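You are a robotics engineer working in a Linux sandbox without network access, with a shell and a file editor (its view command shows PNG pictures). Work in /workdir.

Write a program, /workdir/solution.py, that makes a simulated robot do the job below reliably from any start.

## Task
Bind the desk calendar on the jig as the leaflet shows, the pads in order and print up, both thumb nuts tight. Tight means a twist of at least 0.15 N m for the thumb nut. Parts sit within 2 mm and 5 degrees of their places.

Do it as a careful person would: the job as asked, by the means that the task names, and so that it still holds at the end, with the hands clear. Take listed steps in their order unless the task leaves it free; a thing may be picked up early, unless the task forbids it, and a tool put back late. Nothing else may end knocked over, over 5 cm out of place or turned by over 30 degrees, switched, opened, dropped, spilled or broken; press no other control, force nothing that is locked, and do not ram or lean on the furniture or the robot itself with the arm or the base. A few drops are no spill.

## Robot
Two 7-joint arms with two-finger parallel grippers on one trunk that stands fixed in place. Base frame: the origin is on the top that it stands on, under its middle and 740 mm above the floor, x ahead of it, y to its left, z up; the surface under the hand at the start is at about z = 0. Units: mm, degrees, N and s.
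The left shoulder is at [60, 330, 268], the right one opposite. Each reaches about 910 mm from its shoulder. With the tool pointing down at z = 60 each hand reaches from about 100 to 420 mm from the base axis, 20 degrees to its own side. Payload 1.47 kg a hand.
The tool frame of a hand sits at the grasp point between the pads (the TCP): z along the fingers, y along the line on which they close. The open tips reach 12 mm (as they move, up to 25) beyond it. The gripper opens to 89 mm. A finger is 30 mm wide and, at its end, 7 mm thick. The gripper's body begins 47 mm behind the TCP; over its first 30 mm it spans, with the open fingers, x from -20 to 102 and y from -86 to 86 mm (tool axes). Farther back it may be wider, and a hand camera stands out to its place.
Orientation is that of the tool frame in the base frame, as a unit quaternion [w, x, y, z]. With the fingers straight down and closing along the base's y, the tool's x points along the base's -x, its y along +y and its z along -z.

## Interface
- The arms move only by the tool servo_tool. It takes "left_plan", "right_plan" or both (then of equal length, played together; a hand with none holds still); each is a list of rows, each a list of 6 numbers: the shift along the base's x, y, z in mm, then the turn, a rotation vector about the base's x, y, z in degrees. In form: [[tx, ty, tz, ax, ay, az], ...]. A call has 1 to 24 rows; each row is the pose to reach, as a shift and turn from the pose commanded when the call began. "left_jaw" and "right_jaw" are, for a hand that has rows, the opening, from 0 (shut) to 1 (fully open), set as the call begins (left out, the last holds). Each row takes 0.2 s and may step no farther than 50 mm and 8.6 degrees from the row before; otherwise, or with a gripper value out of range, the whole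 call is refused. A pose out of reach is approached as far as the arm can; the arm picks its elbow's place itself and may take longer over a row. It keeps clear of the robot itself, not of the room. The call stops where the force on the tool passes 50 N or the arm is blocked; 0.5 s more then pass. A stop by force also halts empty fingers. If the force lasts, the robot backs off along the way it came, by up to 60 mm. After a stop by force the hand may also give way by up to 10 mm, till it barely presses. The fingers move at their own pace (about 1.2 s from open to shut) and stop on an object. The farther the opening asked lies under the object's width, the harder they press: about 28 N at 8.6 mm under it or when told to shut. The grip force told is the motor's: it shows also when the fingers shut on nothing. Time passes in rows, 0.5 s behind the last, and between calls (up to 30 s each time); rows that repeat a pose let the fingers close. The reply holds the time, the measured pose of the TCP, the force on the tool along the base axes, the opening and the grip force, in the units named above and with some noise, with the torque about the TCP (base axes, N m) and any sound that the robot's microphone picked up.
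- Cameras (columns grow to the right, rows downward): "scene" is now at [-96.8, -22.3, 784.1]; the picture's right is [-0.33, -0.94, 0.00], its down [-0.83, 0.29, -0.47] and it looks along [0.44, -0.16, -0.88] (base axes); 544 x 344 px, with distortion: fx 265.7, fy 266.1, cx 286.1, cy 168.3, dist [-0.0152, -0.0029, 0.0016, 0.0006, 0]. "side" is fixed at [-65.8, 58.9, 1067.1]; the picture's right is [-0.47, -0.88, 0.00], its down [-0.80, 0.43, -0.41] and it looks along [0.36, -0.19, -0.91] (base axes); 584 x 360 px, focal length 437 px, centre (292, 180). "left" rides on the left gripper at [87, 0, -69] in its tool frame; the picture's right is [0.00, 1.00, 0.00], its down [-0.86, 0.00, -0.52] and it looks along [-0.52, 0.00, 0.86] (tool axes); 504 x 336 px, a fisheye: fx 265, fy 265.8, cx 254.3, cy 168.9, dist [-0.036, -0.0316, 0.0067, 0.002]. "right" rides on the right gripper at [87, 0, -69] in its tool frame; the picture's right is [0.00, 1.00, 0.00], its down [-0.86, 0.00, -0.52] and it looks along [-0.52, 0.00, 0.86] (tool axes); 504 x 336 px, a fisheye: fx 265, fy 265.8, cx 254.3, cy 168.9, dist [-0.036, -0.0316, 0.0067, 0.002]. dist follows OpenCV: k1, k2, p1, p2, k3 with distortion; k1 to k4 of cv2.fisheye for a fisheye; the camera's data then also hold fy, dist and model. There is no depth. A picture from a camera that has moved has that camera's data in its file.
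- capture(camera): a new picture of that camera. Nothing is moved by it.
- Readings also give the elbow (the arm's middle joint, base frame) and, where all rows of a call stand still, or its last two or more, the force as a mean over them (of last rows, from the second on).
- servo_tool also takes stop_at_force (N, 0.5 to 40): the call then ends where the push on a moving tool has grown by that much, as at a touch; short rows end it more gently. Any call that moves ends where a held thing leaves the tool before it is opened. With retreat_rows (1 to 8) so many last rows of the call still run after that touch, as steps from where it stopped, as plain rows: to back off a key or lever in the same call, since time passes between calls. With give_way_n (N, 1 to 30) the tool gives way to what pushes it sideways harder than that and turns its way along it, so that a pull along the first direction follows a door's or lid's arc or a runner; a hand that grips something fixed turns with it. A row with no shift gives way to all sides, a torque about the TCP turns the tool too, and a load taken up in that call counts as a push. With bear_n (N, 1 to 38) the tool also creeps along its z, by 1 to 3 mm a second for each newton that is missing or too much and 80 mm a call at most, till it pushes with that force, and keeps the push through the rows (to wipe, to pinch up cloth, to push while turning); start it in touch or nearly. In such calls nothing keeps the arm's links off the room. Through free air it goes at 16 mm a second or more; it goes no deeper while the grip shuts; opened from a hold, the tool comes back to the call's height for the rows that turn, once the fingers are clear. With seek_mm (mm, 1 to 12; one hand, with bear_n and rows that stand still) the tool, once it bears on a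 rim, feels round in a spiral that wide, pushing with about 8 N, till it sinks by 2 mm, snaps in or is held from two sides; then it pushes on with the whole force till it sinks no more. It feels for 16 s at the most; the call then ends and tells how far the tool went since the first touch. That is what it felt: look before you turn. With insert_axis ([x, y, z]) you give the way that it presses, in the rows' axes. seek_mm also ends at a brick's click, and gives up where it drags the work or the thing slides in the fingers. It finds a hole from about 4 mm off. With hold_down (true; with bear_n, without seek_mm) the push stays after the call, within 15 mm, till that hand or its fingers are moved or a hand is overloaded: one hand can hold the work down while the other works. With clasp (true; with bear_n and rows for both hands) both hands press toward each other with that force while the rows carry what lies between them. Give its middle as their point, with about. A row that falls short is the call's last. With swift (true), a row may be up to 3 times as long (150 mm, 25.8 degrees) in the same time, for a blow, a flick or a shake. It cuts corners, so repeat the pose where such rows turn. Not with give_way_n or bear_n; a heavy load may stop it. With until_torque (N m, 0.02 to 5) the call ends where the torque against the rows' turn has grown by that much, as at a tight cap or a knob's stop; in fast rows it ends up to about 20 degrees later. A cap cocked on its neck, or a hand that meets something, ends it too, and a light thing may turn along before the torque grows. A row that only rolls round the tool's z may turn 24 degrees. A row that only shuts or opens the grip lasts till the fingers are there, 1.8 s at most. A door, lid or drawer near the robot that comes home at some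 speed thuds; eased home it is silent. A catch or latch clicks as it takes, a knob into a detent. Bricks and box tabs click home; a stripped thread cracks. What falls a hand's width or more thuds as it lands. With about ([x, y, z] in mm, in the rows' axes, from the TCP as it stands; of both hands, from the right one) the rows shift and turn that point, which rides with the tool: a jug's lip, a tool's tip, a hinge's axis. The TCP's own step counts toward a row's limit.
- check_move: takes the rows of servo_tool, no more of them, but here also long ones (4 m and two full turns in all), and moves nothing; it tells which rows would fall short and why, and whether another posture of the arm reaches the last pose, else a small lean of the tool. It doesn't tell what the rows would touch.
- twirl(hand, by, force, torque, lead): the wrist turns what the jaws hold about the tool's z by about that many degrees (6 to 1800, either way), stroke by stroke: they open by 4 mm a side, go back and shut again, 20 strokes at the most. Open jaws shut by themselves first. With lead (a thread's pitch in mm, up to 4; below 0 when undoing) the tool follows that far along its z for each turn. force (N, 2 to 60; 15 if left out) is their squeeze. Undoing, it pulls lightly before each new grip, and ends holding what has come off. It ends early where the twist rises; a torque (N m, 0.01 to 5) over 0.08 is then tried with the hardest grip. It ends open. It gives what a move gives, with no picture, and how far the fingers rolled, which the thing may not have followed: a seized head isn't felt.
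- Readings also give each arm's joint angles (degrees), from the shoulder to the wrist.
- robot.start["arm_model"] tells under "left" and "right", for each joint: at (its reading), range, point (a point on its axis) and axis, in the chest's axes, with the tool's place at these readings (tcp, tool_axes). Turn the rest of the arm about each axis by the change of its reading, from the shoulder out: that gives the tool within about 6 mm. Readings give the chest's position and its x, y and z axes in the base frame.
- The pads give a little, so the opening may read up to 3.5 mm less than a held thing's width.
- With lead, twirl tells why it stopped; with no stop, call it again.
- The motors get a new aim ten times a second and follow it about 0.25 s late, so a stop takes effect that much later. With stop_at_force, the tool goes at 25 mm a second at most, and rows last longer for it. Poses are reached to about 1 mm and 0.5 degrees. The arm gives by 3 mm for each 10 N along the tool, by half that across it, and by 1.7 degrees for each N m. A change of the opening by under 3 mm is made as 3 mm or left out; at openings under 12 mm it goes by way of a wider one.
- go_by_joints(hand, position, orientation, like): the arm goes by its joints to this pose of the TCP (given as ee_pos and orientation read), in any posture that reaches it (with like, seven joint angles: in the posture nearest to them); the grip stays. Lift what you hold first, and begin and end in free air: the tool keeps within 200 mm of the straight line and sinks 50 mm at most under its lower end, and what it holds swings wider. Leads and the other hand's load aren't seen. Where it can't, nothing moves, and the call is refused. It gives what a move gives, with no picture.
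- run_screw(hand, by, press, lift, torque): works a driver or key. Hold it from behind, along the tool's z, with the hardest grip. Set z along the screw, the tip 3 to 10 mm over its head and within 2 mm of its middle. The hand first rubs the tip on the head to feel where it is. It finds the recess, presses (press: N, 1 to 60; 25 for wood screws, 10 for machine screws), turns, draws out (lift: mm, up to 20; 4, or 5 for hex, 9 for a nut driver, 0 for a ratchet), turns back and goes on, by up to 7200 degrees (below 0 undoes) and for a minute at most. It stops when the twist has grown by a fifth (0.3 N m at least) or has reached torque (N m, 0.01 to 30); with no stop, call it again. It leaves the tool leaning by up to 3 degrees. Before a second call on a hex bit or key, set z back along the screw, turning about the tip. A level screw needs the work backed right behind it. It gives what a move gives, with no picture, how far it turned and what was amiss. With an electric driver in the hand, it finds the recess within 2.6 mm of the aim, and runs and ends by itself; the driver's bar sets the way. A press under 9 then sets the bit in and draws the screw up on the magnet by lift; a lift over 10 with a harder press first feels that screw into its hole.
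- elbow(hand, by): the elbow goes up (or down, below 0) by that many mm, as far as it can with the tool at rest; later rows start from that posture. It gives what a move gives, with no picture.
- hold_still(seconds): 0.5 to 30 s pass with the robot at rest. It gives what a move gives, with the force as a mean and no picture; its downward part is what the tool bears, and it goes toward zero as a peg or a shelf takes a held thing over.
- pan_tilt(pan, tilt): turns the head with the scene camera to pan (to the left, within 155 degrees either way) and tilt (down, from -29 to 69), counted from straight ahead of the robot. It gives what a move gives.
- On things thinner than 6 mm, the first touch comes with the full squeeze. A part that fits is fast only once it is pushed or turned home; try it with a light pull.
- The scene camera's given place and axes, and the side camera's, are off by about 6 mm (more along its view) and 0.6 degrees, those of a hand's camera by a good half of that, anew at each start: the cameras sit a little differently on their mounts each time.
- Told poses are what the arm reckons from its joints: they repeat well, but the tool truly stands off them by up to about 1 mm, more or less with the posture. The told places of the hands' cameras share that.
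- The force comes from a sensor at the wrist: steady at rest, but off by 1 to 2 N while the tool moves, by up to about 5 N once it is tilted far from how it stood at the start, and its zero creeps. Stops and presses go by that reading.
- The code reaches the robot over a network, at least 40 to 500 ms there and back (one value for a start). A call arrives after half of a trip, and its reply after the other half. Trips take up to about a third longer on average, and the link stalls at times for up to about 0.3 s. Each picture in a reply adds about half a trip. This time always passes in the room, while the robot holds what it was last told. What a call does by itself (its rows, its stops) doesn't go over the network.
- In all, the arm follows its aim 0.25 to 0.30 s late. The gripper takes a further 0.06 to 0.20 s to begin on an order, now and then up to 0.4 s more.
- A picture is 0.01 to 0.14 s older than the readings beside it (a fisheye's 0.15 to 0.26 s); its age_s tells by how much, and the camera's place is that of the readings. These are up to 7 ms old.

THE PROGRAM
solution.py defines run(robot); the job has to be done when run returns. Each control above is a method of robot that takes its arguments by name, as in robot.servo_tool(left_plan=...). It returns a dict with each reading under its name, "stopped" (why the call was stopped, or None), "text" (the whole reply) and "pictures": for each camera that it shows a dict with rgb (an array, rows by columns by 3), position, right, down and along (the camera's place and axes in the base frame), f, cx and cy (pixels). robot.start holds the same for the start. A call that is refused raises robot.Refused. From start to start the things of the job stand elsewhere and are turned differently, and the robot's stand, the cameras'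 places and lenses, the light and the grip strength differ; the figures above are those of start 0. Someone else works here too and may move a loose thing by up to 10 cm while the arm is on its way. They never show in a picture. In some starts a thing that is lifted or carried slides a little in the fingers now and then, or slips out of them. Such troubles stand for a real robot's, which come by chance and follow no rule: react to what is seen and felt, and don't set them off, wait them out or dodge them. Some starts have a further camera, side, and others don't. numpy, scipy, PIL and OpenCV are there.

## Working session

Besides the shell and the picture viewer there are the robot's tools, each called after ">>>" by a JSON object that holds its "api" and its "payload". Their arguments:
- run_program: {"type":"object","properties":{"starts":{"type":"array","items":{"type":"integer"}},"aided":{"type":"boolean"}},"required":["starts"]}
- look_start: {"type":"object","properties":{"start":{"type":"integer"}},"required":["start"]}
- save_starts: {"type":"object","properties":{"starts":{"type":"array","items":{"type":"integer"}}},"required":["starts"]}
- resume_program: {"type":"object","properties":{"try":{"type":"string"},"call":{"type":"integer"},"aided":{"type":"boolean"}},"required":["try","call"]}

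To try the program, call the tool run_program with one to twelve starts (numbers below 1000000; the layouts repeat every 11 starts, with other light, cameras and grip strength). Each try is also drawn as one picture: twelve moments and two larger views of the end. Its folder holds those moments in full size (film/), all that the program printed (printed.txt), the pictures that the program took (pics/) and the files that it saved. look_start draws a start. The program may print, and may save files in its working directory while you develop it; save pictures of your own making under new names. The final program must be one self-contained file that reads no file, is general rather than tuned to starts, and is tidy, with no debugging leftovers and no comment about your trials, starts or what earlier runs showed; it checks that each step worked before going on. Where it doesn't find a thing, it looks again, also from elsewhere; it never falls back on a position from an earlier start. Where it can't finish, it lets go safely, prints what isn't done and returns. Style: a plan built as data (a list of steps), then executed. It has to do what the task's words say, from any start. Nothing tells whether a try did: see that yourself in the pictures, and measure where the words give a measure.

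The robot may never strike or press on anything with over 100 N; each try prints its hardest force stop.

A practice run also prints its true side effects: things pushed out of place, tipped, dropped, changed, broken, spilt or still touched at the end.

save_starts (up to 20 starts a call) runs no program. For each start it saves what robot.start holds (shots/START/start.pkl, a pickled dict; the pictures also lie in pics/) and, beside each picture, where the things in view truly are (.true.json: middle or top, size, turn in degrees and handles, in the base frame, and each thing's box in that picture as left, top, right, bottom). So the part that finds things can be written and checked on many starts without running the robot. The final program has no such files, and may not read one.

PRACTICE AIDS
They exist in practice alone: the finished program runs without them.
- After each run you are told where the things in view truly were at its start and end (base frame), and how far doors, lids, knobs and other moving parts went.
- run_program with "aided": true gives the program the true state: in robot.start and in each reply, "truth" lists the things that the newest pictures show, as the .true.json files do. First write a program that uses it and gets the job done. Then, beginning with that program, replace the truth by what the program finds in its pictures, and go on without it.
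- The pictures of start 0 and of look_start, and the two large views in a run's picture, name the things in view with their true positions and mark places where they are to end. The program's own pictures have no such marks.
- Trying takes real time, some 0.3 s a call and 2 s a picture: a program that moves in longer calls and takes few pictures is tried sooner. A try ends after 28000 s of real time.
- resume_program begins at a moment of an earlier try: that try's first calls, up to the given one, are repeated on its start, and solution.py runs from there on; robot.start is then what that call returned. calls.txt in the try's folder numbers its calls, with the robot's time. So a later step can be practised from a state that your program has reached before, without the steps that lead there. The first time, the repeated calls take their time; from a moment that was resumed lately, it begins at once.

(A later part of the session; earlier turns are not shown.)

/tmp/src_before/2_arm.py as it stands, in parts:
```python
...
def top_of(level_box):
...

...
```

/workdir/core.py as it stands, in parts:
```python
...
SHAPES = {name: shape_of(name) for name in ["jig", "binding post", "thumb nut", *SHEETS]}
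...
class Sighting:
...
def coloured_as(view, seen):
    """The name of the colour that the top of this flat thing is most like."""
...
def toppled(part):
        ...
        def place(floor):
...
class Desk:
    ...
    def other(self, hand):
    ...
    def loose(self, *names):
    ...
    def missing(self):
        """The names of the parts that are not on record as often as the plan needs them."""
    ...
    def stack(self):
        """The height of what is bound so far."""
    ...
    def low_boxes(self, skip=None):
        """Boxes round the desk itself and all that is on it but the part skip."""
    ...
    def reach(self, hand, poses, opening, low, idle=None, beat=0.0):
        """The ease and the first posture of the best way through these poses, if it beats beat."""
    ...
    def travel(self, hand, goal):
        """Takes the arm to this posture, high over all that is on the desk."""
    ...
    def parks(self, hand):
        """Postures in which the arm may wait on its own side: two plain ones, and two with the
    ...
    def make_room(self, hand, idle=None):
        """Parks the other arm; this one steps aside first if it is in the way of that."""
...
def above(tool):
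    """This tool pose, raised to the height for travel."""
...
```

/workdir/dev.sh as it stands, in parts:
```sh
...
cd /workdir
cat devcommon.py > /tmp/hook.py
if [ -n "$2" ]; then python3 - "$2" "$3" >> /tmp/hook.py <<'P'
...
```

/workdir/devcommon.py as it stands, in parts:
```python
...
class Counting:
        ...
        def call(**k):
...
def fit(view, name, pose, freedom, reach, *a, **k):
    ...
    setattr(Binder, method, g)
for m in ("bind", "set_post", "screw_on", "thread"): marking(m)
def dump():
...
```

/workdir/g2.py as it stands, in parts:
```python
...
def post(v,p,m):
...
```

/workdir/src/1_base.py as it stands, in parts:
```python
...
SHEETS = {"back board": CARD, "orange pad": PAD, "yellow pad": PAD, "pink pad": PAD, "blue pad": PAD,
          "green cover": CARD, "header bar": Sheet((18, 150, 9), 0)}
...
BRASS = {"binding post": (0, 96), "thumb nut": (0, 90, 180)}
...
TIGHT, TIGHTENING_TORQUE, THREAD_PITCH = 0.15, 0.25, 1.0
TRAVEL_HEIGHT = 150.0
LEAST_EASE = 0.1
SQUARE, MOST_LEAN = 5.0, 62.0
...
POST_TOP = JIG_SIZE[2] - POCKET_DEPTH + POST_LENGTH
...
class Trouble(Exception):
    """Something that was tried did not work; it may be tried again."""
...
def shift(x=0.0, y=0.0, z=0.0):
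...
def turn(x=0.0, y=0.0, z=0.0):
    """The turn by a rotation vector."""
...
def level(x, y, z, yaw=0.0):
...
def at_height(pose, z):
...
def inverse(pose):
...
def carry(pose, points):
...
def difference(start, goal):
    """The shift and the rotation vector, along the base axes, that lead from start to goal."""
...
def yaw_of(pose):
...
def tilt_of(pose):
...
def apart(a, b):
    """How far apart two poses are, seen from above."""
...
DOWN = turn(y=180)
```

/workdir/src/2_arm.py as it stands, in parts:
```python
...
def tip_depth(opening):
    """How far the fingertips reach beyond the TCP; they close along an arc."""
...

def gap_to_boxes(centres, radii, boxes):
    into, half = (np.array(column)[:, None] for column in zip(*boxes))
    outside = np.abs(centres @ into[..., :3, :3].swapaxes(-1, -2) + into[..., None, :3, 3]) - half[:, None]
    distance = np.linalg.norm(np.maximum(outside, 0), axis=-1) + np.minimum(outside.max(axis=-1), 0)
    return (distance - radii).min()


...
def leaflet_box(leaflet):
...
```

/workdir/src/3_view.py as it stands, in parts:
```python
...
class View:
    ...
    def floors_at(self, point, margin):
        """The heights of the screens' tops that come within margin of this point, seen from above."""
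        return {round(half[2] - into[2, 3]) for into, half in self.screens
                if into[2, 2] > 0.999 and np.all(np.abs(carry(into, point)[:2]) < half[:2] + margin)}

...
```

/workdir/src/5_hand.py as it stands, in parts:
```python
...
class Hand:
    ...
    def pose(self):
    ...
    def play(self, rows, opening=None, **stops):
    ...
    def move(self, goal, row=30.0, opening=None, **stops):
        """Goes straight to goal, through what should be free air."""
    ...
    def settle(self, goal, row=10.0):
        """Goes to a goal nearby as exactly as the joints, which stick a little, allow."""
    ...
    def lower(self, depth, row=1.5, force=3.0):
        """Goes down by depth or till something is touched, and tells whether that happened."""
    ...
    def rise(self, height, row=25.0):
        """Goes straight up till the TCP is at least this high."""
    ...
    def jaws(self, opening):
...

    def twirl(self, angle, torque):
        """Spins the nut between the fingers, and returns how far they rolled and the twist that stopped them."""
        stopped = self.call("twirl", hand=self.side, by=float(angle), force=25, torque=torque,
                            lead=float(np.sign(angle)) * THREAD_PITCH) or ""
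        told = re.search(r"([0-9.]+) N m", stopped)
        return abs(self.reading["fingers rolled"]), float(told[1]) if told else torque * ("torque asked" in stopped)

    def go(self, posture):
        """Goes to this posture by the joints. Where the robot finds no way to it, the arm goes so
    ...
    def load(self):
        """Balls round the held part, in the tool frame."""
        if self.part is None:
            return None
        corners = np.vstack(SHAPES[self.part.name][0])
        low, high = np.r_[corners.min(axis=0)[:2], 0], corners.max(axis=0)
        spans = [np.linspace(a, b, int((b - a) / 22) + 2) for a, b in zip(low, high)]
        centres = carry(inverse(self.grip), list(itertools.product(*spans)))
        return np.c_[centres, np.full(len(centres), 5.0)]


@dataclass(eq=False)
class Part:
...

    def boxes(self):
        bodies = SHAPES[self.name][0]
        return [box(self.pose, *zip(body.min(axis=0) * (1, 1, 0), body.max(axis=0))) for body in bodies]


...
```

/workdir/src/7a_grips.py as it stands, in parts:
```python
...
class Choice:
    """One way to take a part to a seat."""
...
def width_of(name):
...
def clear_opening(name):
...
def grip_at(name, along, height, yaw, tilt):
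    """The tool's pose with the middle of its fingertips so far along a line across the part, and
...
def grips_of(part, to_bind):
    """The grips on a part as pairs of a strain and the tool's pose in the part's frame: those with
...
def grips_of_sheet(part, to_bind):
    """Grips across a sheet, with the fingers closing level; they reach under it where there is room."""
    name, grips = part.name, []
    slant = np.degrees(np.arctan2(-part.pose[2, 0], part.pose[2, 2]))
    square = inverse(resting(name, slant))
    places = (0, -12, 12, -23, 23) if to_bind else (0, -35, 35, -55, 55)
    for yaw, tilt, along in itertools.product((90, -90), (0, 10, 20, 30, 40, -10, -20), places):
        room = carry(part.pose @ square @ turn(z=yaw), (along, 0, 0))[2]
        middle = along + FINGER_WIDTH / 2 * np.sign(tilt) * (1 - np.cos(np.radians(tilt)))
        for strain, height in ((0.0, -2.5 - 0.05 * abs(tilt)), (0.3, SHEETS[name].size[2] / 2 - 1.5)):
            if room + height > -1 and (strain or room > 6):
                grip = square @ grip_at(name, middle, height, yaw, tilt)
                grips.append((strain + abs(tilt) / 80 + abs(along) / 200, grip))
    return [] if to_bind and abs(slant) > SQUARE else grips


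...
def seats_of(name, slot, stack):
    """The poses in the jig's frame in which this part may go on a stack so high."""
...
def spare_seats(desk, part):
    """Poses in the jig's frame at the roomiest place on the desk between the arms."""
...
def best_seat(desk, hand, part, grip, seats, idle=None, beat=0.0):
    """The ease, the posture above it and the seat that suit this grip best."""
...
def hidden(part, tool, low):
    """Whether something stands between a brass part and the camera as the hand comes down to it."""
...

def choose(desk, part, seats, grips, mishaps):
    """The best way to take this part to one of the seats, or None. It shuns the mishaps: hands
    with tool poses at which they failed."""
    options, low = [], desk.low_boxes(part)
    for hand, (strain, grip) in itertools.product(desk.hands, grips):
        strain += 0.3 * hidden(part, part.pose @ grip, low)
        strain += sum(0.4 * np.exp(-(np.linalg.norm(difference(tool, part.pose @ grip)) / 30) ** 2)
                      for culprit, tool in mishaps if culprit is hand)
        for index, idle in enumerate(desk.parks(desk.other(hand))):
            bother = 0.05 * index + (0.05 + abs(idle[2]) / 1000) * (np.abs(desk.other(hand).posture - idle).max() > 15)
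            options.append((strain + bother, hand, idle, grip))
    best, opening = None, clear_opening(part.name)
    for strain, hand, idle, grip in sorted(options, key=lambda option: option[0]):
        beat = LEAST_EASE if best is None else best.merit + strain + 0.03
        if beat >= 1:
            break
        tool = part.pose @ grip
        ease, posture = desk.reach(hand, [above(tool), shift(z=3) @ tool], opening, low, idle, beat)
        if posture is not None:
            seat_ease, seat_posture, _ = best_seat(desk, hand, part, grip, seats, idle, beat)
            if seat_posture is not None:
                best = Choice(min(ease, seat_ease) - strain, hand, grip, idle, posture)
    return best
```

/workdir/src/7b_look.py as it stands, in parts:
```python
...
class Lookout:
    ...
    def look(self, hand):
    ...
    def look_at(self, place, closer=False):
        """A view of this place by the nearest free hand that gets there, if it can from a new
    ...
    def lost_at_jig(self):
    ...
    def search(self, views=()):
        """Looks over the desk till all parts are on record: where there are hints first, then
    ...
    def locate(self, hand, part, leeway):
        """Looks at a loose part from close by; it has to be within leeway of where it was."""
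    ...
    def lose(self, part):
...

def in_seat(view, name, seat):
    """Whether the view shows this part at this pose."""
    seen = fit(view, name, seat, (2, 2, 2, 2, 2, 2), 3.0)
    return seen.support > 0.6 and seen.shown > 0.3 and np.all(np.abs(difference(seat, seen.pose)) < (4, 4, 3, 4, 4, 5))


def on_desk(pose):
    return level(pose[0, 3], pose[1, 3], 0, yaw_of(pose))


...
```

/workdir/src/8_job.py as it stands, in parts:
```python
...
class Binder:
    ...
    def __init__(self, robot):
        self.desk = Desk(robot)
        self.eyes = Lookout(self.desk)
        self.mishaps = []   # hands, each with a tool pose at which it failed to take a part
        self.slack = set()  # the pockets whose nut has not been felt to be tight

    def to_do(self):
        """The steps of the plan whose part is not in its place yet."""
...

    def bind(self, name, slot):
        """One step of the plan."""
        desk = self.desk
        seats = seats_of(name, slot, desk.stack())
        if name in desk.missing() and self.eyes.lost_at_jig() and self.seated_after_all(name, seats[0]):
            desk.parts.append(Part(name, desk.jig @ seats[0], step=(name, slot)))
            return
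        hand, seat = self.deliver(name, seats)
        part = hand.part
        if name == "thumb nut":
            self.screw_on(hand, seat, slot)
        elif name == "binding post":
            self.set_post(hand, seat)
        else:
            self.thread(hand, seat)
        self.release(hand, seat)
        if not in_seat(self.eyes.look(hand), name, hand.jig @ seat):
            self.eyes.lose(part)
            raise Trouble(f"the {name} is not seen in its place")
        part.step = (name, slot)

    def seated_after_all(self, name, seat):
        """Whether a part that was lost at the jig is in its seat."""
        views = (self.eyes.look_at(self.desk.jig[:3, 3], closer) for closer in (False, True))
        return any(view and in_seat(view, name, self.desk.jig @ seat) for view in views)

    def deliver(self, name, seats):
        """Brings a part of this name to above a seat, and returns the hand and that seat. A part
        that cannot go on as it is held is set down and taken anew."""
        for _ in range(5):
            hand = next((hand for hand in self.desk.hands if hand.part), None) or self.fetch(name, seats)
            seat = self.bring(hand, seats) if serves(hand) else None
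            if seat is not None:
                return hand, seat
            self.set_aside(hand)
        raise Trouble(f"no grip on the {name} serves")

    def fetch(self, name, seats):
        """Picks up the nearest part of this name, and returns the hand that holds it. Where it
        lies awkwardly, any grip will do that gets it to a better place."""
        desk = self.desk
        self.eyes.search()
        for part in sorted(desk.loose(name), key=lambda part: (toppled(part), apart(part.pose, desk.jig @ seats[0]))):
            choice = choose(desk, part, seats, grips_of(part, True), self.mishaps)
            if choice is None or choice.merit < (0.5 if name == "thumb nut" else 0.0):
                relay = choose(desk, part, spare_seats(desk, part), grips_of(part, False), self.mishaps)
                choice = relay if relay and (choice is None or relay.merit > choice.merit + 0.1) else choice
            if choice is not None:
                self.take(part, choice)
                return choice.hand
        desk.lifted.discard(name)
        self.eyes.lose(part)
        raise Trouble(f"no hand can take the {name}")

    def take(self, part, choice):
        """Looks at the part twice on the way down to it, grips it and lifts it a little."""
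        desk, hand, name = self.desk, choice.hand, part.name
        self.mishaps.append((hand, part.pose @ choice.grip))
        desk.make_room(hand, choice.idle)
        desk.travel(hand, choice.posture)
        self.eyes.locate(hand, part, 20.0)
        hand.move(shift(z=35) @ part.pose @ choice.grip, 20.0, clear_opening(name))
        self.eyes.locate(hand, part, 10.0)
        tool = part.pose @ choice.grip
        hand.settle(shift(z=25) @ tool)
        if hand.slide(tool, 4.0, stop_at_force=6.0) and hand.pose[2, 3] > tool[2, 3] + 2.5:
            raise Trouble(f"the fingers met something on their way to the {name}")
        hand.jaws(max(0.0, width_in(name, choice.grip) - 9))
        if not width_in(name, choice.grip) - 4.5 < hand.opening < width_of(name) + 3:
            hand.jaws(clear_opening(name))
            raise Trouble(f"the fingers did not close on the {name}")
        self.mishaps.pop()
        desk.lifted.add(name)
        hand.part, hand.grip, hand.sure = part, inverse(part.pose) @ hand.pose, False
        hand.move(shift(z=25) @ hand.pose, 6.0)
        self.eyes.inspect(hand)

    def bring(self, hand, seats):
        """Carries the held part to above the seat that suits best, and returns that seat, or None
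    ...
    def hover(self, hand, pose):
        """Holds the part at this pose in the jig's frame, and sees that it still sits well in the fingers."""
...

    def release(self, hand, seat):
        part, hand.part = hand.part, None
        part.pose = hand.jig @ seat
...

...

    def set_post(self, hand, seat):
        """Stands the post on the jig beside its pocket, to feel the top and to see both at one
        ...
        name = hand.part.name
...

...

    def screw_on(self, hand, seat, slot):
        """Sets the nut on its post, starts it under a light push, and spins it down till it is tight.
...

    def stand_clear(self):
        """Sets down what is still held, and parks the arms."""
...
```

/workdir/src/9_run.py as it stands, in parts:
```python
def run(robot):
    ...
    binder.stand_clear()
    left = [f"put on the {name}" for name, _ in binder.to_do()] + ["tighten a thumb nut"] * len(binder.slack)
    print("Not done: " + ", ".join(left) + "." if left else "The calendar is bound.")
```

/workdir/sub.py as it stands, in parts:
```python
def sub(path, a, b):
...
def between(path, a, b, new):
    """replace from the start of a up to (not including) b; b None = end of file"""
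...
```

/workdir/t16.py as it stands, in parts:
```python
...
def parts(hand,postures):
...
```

```bash
cd /workdir; cat > /tmp/e.py <<'E'
from sub import *
between('src/7b_look.py','def in_seat(','def on_desk(','''def in_seat(view, name, seat):
    """Whether the view shows this part at this pose."""
    seen = fit(view, name, seat, (2, 2, 2, 2, 2, 2), 3.0)
    return (seen.support > 0.65 and seen.shown > 0.3 and (name in BRASS or coloured_as(view, seen) == name)
            and np.all(np.abs(difference(seat, seen.pose)) < (4, 4, 3, 4, 4, 5)))


''')
between('src/5_hand.py','        corners = np.vstack(SHAPES[self.part.name][0])','@dataclass(eq=False)','''        centres = carry(inverse(self.grip), self.part.points(22))
        return np.c_[centres, np.full(len(centres), 5.0)]


''')
sub('src/5_hand.py','''    def boxes(self):''','''    def points(self, spacing):
        """Points throughout a box round the part, in its own frame."""
        corners = np.vstack(SHAPES[self.name][0])
        spans = [np.linspace(a, b, int((b - a) / spacing) + 2) for a, b in zip(corners.min(axis=0), corners.max(axis=0))]
        return np.array(list(itertools.product(*spans)))

    def boxes(self):''')
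sub('src/7a_grips.py','''        for strain, height in ((0.0, -2.5 - 0.05 * abs(tilt)), (0.3, SHEETS[name].size[2] / 2 - 1.5)):
''','''        for strain, height in ((0.0, -2.5 - 0.05 * abs(tilt)), (0.3, max(1.0, SHEETS[name].size[2] / 2 - 1.5))):
''')
open('src/7a_grips.py','a').write('''

def choose_drag(desk, part, mishaps):
    """The best way to draw a part out of a tight place with shut fingers pressed on it, and the
    shift to draw it by; or None."""
    points, low = carry(part.pose, part.points(15)), desk.low_boxes(part)
    points[:, 2] = np.maximum(points[:, 2], points[:, 2].min() + 3)
    middle = (points.min(axis=0) + points.max(axis=0)) / 2
    things = [leaflet_box(desk.leaflet), *(thing for thing in low if top_of(thing) > points[:, 2].min())]
    spare = (desk.jig @ spare_seats(desk, part)[0])[:3, 3]

    def promise(way):
        gaps = [min(30, gap_to_boxes((points + share * way)[None], 0, things)) for share in (0.2, 0.4, 0.6, 0.8, 1)]
        return np.mean(gaps) + 2 * min(gaps) - np.linalg.norm((middle + way - spare)[:2]) / 10

    way = max((carry(turn(z=bearing), (DRAG, 0, 0)) for bearing in range(0, 360, 15)), key=promise)
    best, contact = None, shift(*middle[:2], middle[2] + (3 if part.name in SHEETS else 8))
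    for hand, yaw, lean in itertools.product(desk.hands, range(0, 360, 30), (0, 25)):
        tool = contact @ turn(z=yaw) @ shift(z=lean / 4) @ DOWN @ turn(y=lean) @ shift(z=-tip_depth(0))
        strain = lean / 100 + shunned(hand, tool, mishaps)
        for idle in desk.parks(desk.other(hand)):
            beat = LEAST_EASE if best is None else best.merit + strain + 0.03
            ease, posture = desk.reach(hand, [above(tool), tool, shift(*way) @ tool], 0.0, low, idle, beat)
            if posture is not None:
                best = Choice(ease - strain, hand, inverse(part.pose) @ tool, idle, posture)
    return best, way
''')
sub('src/7a_grips.py','''        strain += 0.3 * hidden(part, part.pose @ grip, low)
        strain += sum(0.4 * np.exp(-(np.linalg.norm(difference(tool, part.pose @ grip)) / 30) ** 2)
                      for culprit, tool in mishaps if culprit is hand)
''','''        strain += 0.3 * hidden(part, part.pose @ grip, low) + shunned(hand, part.pose @ grip, mishaps)
''')
sub('src/7a_grips.py','''def choose(desk, part, seats, grips, mishaps):
    """The best way to take this part to one of the seats, or None. It shuns the mishaps: hands
    with tool poses at which they failed."""
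''','''def shunned(hand, tool, mishaps):
    """The strain that is added for a tool pose near those at which this hand has failed."""
    return sum(0.4 * np.exp(-(np.linalg.norm(difference(failed, tool)) / 30) ** 2)
               for culprit, failed in mishaps if culprit is hand)


def choose(desk, part, seats, grips, mishaps):
    """The best way to take this part to one of the seats, or None."""
''')
sub('src/2_arm.py','''def gap_to_boxes(''','''def top_of(thing):
    into, half = thing
    return inverse(into)[2, 3] + np.abs(into[:3, 2]) @ half


def gap_to_boxes(''')
sub('src/3_view.py','''        return {round(half[2] - into[2, 3]) for into, half in self.screens''','''        return {round(top_of((into, half))) for into, half in self.screens''')
sub('src/1_base.py','TRAVEL_HEIGHT = 150.0','TRAVEL_HEIGHT, DRAG = 150.0, 55.0')
between('src/8_job.py','    def bind(','    def deliver(','''    def bind(self, name, slot):
        """One step of the plan."""
        desk, seats = self.desk, seats_of(name, slot, self.desk.stack())
        if name in desk.missing() and self.eyes.lost_at_jig() and self.on_after_all(name, seats[0]):
            if name == "thumb nut":
                self.finish(*self.return_to(seats), name)
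        else:
            hand, seat = self.deliver(name, seats)
            {"binding post": self.set_post, "thumb nut": self.start_nut}.get(name, self.thread)(hand, seat)
            self.eyes.lose(self.let_go(hand, seat))
            self.finish(hand, seat, name)
        desk.parts.append(Part(name, desk.jig @ seats[0], step=(name, slot)))

    def finish(self, hand, seat, name):
        """Tightens the part if it is a nut, draws the hand back and sees that the part is in its seat."""
        if name == "thumb nut":
            self.tighten(hand, seat)
        hand.move(shift(z=45) @ hand.pose, 9.0)
        if not in_seat(self.eyes.look(hand), name, hand.jig @ seat):
            raise Trouble(f"the {name} is not seen in its place")

    def on_after_all(self, name, seat):
        """Whether a part that was lost at the jig is in its seat, or for a nut, on its post."""
        places = [shift(z=z) @ self.desk.jig @ seat for z in ((0, 5) if name == "thumb nut" else (0,))]
        views = (self.eyes.look_at(self.desk.jig[:3, 3], closer) for closer in (False, True))
        return any(in_seat(view, name, place) for view in views if view for place in places)

    def return_to(self, seats):
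        """Brings an open hand to over a nut that is on its post, and returns that hand and the seat."""
        desk = self.desk
        nut, grip = Part("thumb nut", desk.jig @ seats[0]), grip_at("thumb nut", 0, 3.5, 0, 0)
        choice = choose(desk, nut, seats, [(0.0, turn(z=yaw) @ grip) for yaw in range(0, 360, 30)], [])
        if choice is None:
            raise Trouble("no hand can get at the nut")
        _, posture, seat = best_seat(desk, choice.hand, nut, grip, seats, choice.idle)
        desk.make_room(choice.hand, choice.idle)
        desk.travel(choice.hand, posture)
        return choice.hand, seat

''')
between('src/8_job.py','    def fetch(','    def take(','''    def fetch(self, name, seats):
        """Picks up the nearest part of this name, and returns the hand that holds it. Where it
        lies awkwardly, any grip will do that gets it to a better place, or it is dragged out first."""
        desk = self.desk
        for _ in range(4):
            self.eyes.search()
            for part in sorted(desk.loose(name), key=lambda part: (toppled(part), apart(part.pose, desk.jig @ seats[0]))):
                choice = choose(desk, part, seats, grips_of(part, True), self.mishaps)
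                if choice is None or choice.merit < (0.5 if name == "thumb nut" else 0.0):
                    relay = choose(desk, part, spare_seats(desk, part), grips_of(part, False), self.mishaps)
                    choice = relay if relay and (choice is None or relay.merit > choice.merit + 0.1) else choice
                if choice is not None:
                    self.take(part, choice)
                    return choice.hand
            self.drag(part)
        raise Trouble(f"no hand can take the {name}")

    def drag(self, part):
        """Presses shut fingers on the part and draws it toward a freer place."""
        choice, way = choose_drag(self.desk, part, self.mishaps)
        if choice is None:
            self.eyes.lose(part)
            raise Trouble(f"no hand can get at the {part.name}")
        hand = choice.hand
        self.approach(part, choice)
        self.eyes.lose(part)
        hand.move(shift(z=25) @ part.pose @ choice.grip, 20.0, 0.0)
        if hand.lower(40):
            hand.play([(*way * row / 12, 0, 0, 0) for row in range(1, 13)], bear_n=4)
        hand.rise(TRAVEL_HEIGHT, 12.0)

    def approach(self, part, choice):
        """Goes to above the part and looks at it again. This way to it counts as a mishap till it has worked."""
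        self.mishaps.append((choice.hand, part.pose @ choice.grip))
        self.desk.make_room(choice.hand, choice.idle)
        self.desk.travel(choice.hand, choice.posture)
        self.eyes.locate(choice.hand, part, 20.0)

''')
sub('src/8_job.py','''        self.mishaps.append((hand, part.pose @ choice.grip))
        desk.make_room(hand, choice.idle)
        desk.travel(hand, choice.posture)
        self.eyes.locate(hand, part, 20.0)
''','''        self.approach(part, choice)
''')
between('src/8_job.py','    def release(','    def set_post(','''    def let_go(self, hand, seat):
        """Opens the fingers, and returns the part that they held."""
        part, hand.part = hand.part, None
        part.pose = hand.jig @ seat
        hand.jaws(clear_opening(part.name))
        return part

    def set_aside(self, hand):
        """Sets the held part down on a free place of the desk."""
        seat = self.bring(hand, spare_seats(self.desk, hand.part))
        if seat is None:
            raise Trouble(f"there is no place to set the {hand.part.name} down")
        hand.move(hand.jig @ shift(z=10) @ seat @ hand.grip, 20.0)
        hand.lower(18)
        part = self.let_go(hand, seat)
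        if tilt_of(seat) > SQUARE or not hand.sure:
            self.eyes.lose(part)
        hand.move(shift(z=45) @ hand.pose, 9.0)

''')
between('src/8_job.py','    def screw_on(','    def stand_clear(','''    def start_nut(self, hand, seat):
        """Sets the nut on its post and starts it on the thread under a light push."""
        over = at_height(seat, POST_TOP)
        self.hover(hand, shift(z=10) @ over)
        hand.settle(hand.jig @ shift(z=4) @ over @ hand.grip)
        if not hand.lower(14, 1.0, 4.0):
            raise Trouble("the nut does not meet its post")
        for _ in range(3):
            hand.play([(0, 0, 0, 0, 0, -8 * row) for row in range(1, 9)], bear_n=5)

    def tighten(self, hand, seat):
        """Spins the nut down till its twist is felt. The tool wanders as it rolls, so it is set
        back on the post's axis, with the fingertips clear of the bar, before every two turns."""
        name = "thumb nut"
        x, y, z = (hand.jig @ seat)[:3, 3]
        for _ in range(10):
            hand.settle(level(x, y, z + 5.5 + tip_depth(width_of(name)), yaw_of(hand.pose)) @ DOWN)
            if hand.twirl() > 1.2 * TIGHT:
                return
            hand.jaws(clear_opening(name))
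        raise Trouble("the nut does not get tight")

''')
sub('src/8_job.py','''        self.slack = set()  # the pockets whose nut has not been felt to be tight
''','')
sub('src/9_run.py','''    left = [f"put on the {name}" for name, _ in binder.to_do()] + ["tighten a thumb nut"] * len(binder.slack)
    print("Not done: " + ", ".join(left) + "." if left else "The calendar is bound.")
''','''    left = ", ".join(name for name, _ in binder.to_do())
    print(f"Not yet bound: {left}." if left else "The calendar is bound.")
''')
between('src/5_hand.py','    def twirl(','    def go(','''    def twirl(self):
        """Gives the nut between the fingers two turns, and returns the twist that stopped them, if any."""
        stopped = self.call("twirl", hand=self.side, by=720, force=25, torque=TIGHTENING_TORQUE, lead=THREAD_PITCH) or ""
        told = re.search(r"([0-9.]+) N m", stopped)
        return float(told[1]) if told else TIGHTENING_TORQUE * ("torque asked" in stopped)

''')
sub('devcommon.py','("bind", "set_post", "screw_on", "thread")','("bind", "set_post", "start_nut", "thread", "drag")')
E
python3 /tmp/e.py; ./build.sh final; ./lg.sh 024_start118 "twirl|bear_n|fit inspect thumb|fit in_seat thumb" 200 | cut -c1-190; grep -h -B2 "TROUBLE.*slipped" runs/0{18,24}_*/log.txt | grep -o "^[0-9]* [0-9]*s servo [lr] ([0-9]*, \[[^]]*\]\|-> ([^|]*\|stopped in row [0-9]*\|TROUBLE the [a-z]* [a-z]*" | tr '\n' ' ' | sed 's/\(TROUBLE the [a-z]* [a-z]*\)/\1\n/g'
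```

```text
    fit inspect thumb nut (399.5 -237.5 24.9 | -0.2 -0.5 -7.5) d [-0.3  -0.5  -0.32 -0.27 -0.49  0.  ] shown 0.57 sup 0.91 open 0.00 miss 0.35
    fit inspect thumb nut (350.0 -130.3 85.8 | -0.5 -0.8 0.2) d [-0.12  0.14 -0.46 -0.2  -0.76  0.  ] shown 0.57 sup 1.00 open 0.00 miss 0.17
352 621s l (8, [0, 0, 0, 0, 0, -64]) {'bear_n': 5} -> (350.1 -130.7 102.6 | -0.3 -1.1 100.9) F [-0.4, -0.8, 4.3] M [0.04, 0.12, 0.02] o 22.8 
353 623s l (8, [0, 0, 0, 0, 0, -64]) {'bear_n': 5} -> (350.2 -130.5 102.2 | -0.4 -1.6 36.8) F [-0.5, -0.4, 4.6] M [0.14, 0.08, 0.03] o 22.3 
354 626s l (8, [0, 0, 0, 0, 0, -64]) {'bear_n': 5} -> (350.4 -130.3 102.1 | -0.6 -1.5 -26.8) F [-0.5, -0.8, 4.1] M [0.05, 0.08, 0.03] o 22.3 
355 675s twirl l  {'by': 720.0, 'force': 25, 'torque': 0.25, 'lead': 1.0} -> (348.8 -128.3 100.2 | -1.4 -0.9 -27.2) F [0.3, -0.6, 0.5] M [0.1, 0.05, 0.0] o 34.3 
356 725s twirl l  {'by': 720.0, 'force': 25, 'torque': 0.25, 'lead': 1.0} -> (349.3 -128.6 100.1 | -1.5 -1.0 -26.8) F [0.2, -1.3, 0.3] M [0.2, 0.03, 0.01] o 34.3 
357 778s twirl l  {'by': 720.0, 'force': 25, 'torque': 0.25, 'lead': 1.0} -> (350.7 -128.9 99.0 | -2.0 -1.1 -27.1) F [0.3, -0.8, 0.3] M [0.13, 0.05, 0.01] o 34.1 
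358 837s twirl l  {'by': 720.0, 'force': 25, 'torque': 0.25, 'lead': 1.0} -> (349.8 -128.8 98.8 | -2.4 -1.2 -26.6) F [-0.3, -0.7, 0.5] M [0.12, -0.04, 0.01] o 35.3 
359 893s twirl l  {'by': 720.0, 'force': 25, 'torque': 0.25, 'lead': 1.0} -> (350.6 -129.2 99.2 | -2.7 -1.9 -26.2) F [0.1, -1.0, 0.2] M [0.16, 0.02, 0.01] o 35.3 
360 959s twirl l  {'by': 720.0, 'force': 25, 'torque': 0.25, 'lead': 1.0} -> (350.1 -127.6 99.1 | -2.4 2.7 63.9) F [0.4, -1.1, 0.6] M [0.18, 0.05, 0.03] o 34.8 the twist at the wrist rose to
    fit in_seat thumb nut (350.0 -130.8 67.6 | 0.2 -0.0 0.1) d [ 0.04 -0.82 -1.35  0.25 -0.04 -0.08] shown 1.00 sup 0.92 open 0.00 miss 0.40
    fit inspect thumb nut (249.0 -234.6 24.1 | -0.6 -1.2 -4.2) d [-0.29  0.51 -0.64 -0.69 -1.13 -0.  ] shown 0.57 sup 1.00 open 0.00 miss 0.26
    fit inspect thumb nut (350.3 -220.1 85.7 | 0.1 0.1 30.3) d [-0.02 -0.09 -0.14  0.02 -0.11 -0.  ] shown 0.56 sup 1.00 open 0.00 miss 0.23
381 993s l (8, [0, 0, 0, 0, 0, -64]) {'bear_n': 5} -> (351.0 -221.2 102.7 | 0.2 -1.0 116.2) F [-0.8, -1.5, 4.5] M [0.1, 0.07, 0.05] o 22.3 
382 996s l (8, [0, 0, 0, 0, 0, -64]) {'bear_n': 5} -> (350.5 -220.9 102.4 | 0.2 -1.0 52.3) F [-1.9, -0.6, 4.7] M [0.17, 0.14, 0.05] o 22.3 
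383 998s l (8, [0, 0, 0, 0, 0, -64]) {'bear_n': 5} -> (350.7 -220.2 102.1 | -0.2 -1.3 -11.7) F [-1.2, 0.3, 4.3] M [0.18, 0.08, 0.05] o 22.3 
384 1048s twirl l  {'by': 720.0, 'force': 25, 'torque': 0.25, 'lead': 1.0} -> (350.2 -219.2 100.5 | -1.1 -1.5 -12.7) F [0.5, -1.1, 0.6] M [0.19, 0.07, 0.03] o 34.3 
385 1098s twirl l  {'by': 720.0, 'force': 25, 'torque': 0.25, 'lead': 1.0} -> (349.4 -219.0 99.7 | -1.4 -1.1 -13.0) F [0.9, -1.3, 0.1] M [0.22, 0.12, 0.03] o 34.3 
386 1146s twirl l  {'by': 720.0, 'force': 25, 'torque': 0.25, 'lead': 1.0} -> (349.8 -219.1 98.7 | -2.2 -1.2 -5.2) F [0.8, -1.2, 0.2] M [0.2, 0.09, 0.03] o 34.1 it turns too hard, or the str
    fit in_seat thumb nut (350.1 -219.9 66.9 | 0.6 1.3 30.2) d [-0.15  0.12 -2.12 -0.13  1.47  0.05] shown 1.00 sup 0.95 open 0.00 miss 0.33
196 304s servo r (6, [0.0, 0.0, 25.0, 0.0, 0.0, 0.0] -> (404.2 -432.9 61.5  stopped in row 6 stopped in row 6 TROUBLE the yellow pad
 236 364s servo l (6, [0.0, 0.0, 25.0, 0.0, 0.0, 0.0] -> (379.3 269.8 60.8  stopped in row 6 stopped in row 6 TROUBLE the pink pad
 -> (333.4 39.5 270.0  TROUBLE the green cover
 68 135s servo l (6, [0.0, 0.0, 25.0, 0.0, 0.0, 0.0] -> (392.2 -110.4 79.3  stopped in row 6 stopped in row 6 TROUBLE the binding post
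 164 276s servo l (6, [0.0, 0.0, 25.0, 0.0, 0.0, 0.0] -> (273.2 248.3 64.0  stopped in row 6 stopped in row 6 TROUBLE the orange pad
 205 344s servo l (6, [0.0, 0.0, 25.0, 0.0, 0.0, 0.0] -> (273.2 247.9 62.4  stopped in row 5 stopped in row 5 TROUBLE the orange pad
 239 399s servo l (5, [0.0, 0.0, 86.4, 0.0, 0.0, 0.0] -> (276.1 277.2 150.9  stopped in row 5 stopped in row 5 TROUBLE the orange pad
 -> (297.4 -129.9 106.3  TROUBLE the thumb nut
 148 275s servo r (15, [-46.1, 288.1, 54.8, 0.1, -0.0, 13.7] -> (283.3 -178.7 110.1  stopped in row 14 stopped in row 14 TROUBLE the back board
 266 479s servo r (6, [0.0, 0.0, 25.0, 0.0, 0.0, 0.0] -> (234.8 -457.2 61.6  stopped in row 5 stopped in row 5 TROUBLE the blue pad
 220 409s servo l (21, [-80.4, -422.3, 60.0, 0.0, -0.0, 0.7] -> (378.9 22.0 60.2  stopped in row 11 stopped in row 11 TROUBLE the pink pad
 
```

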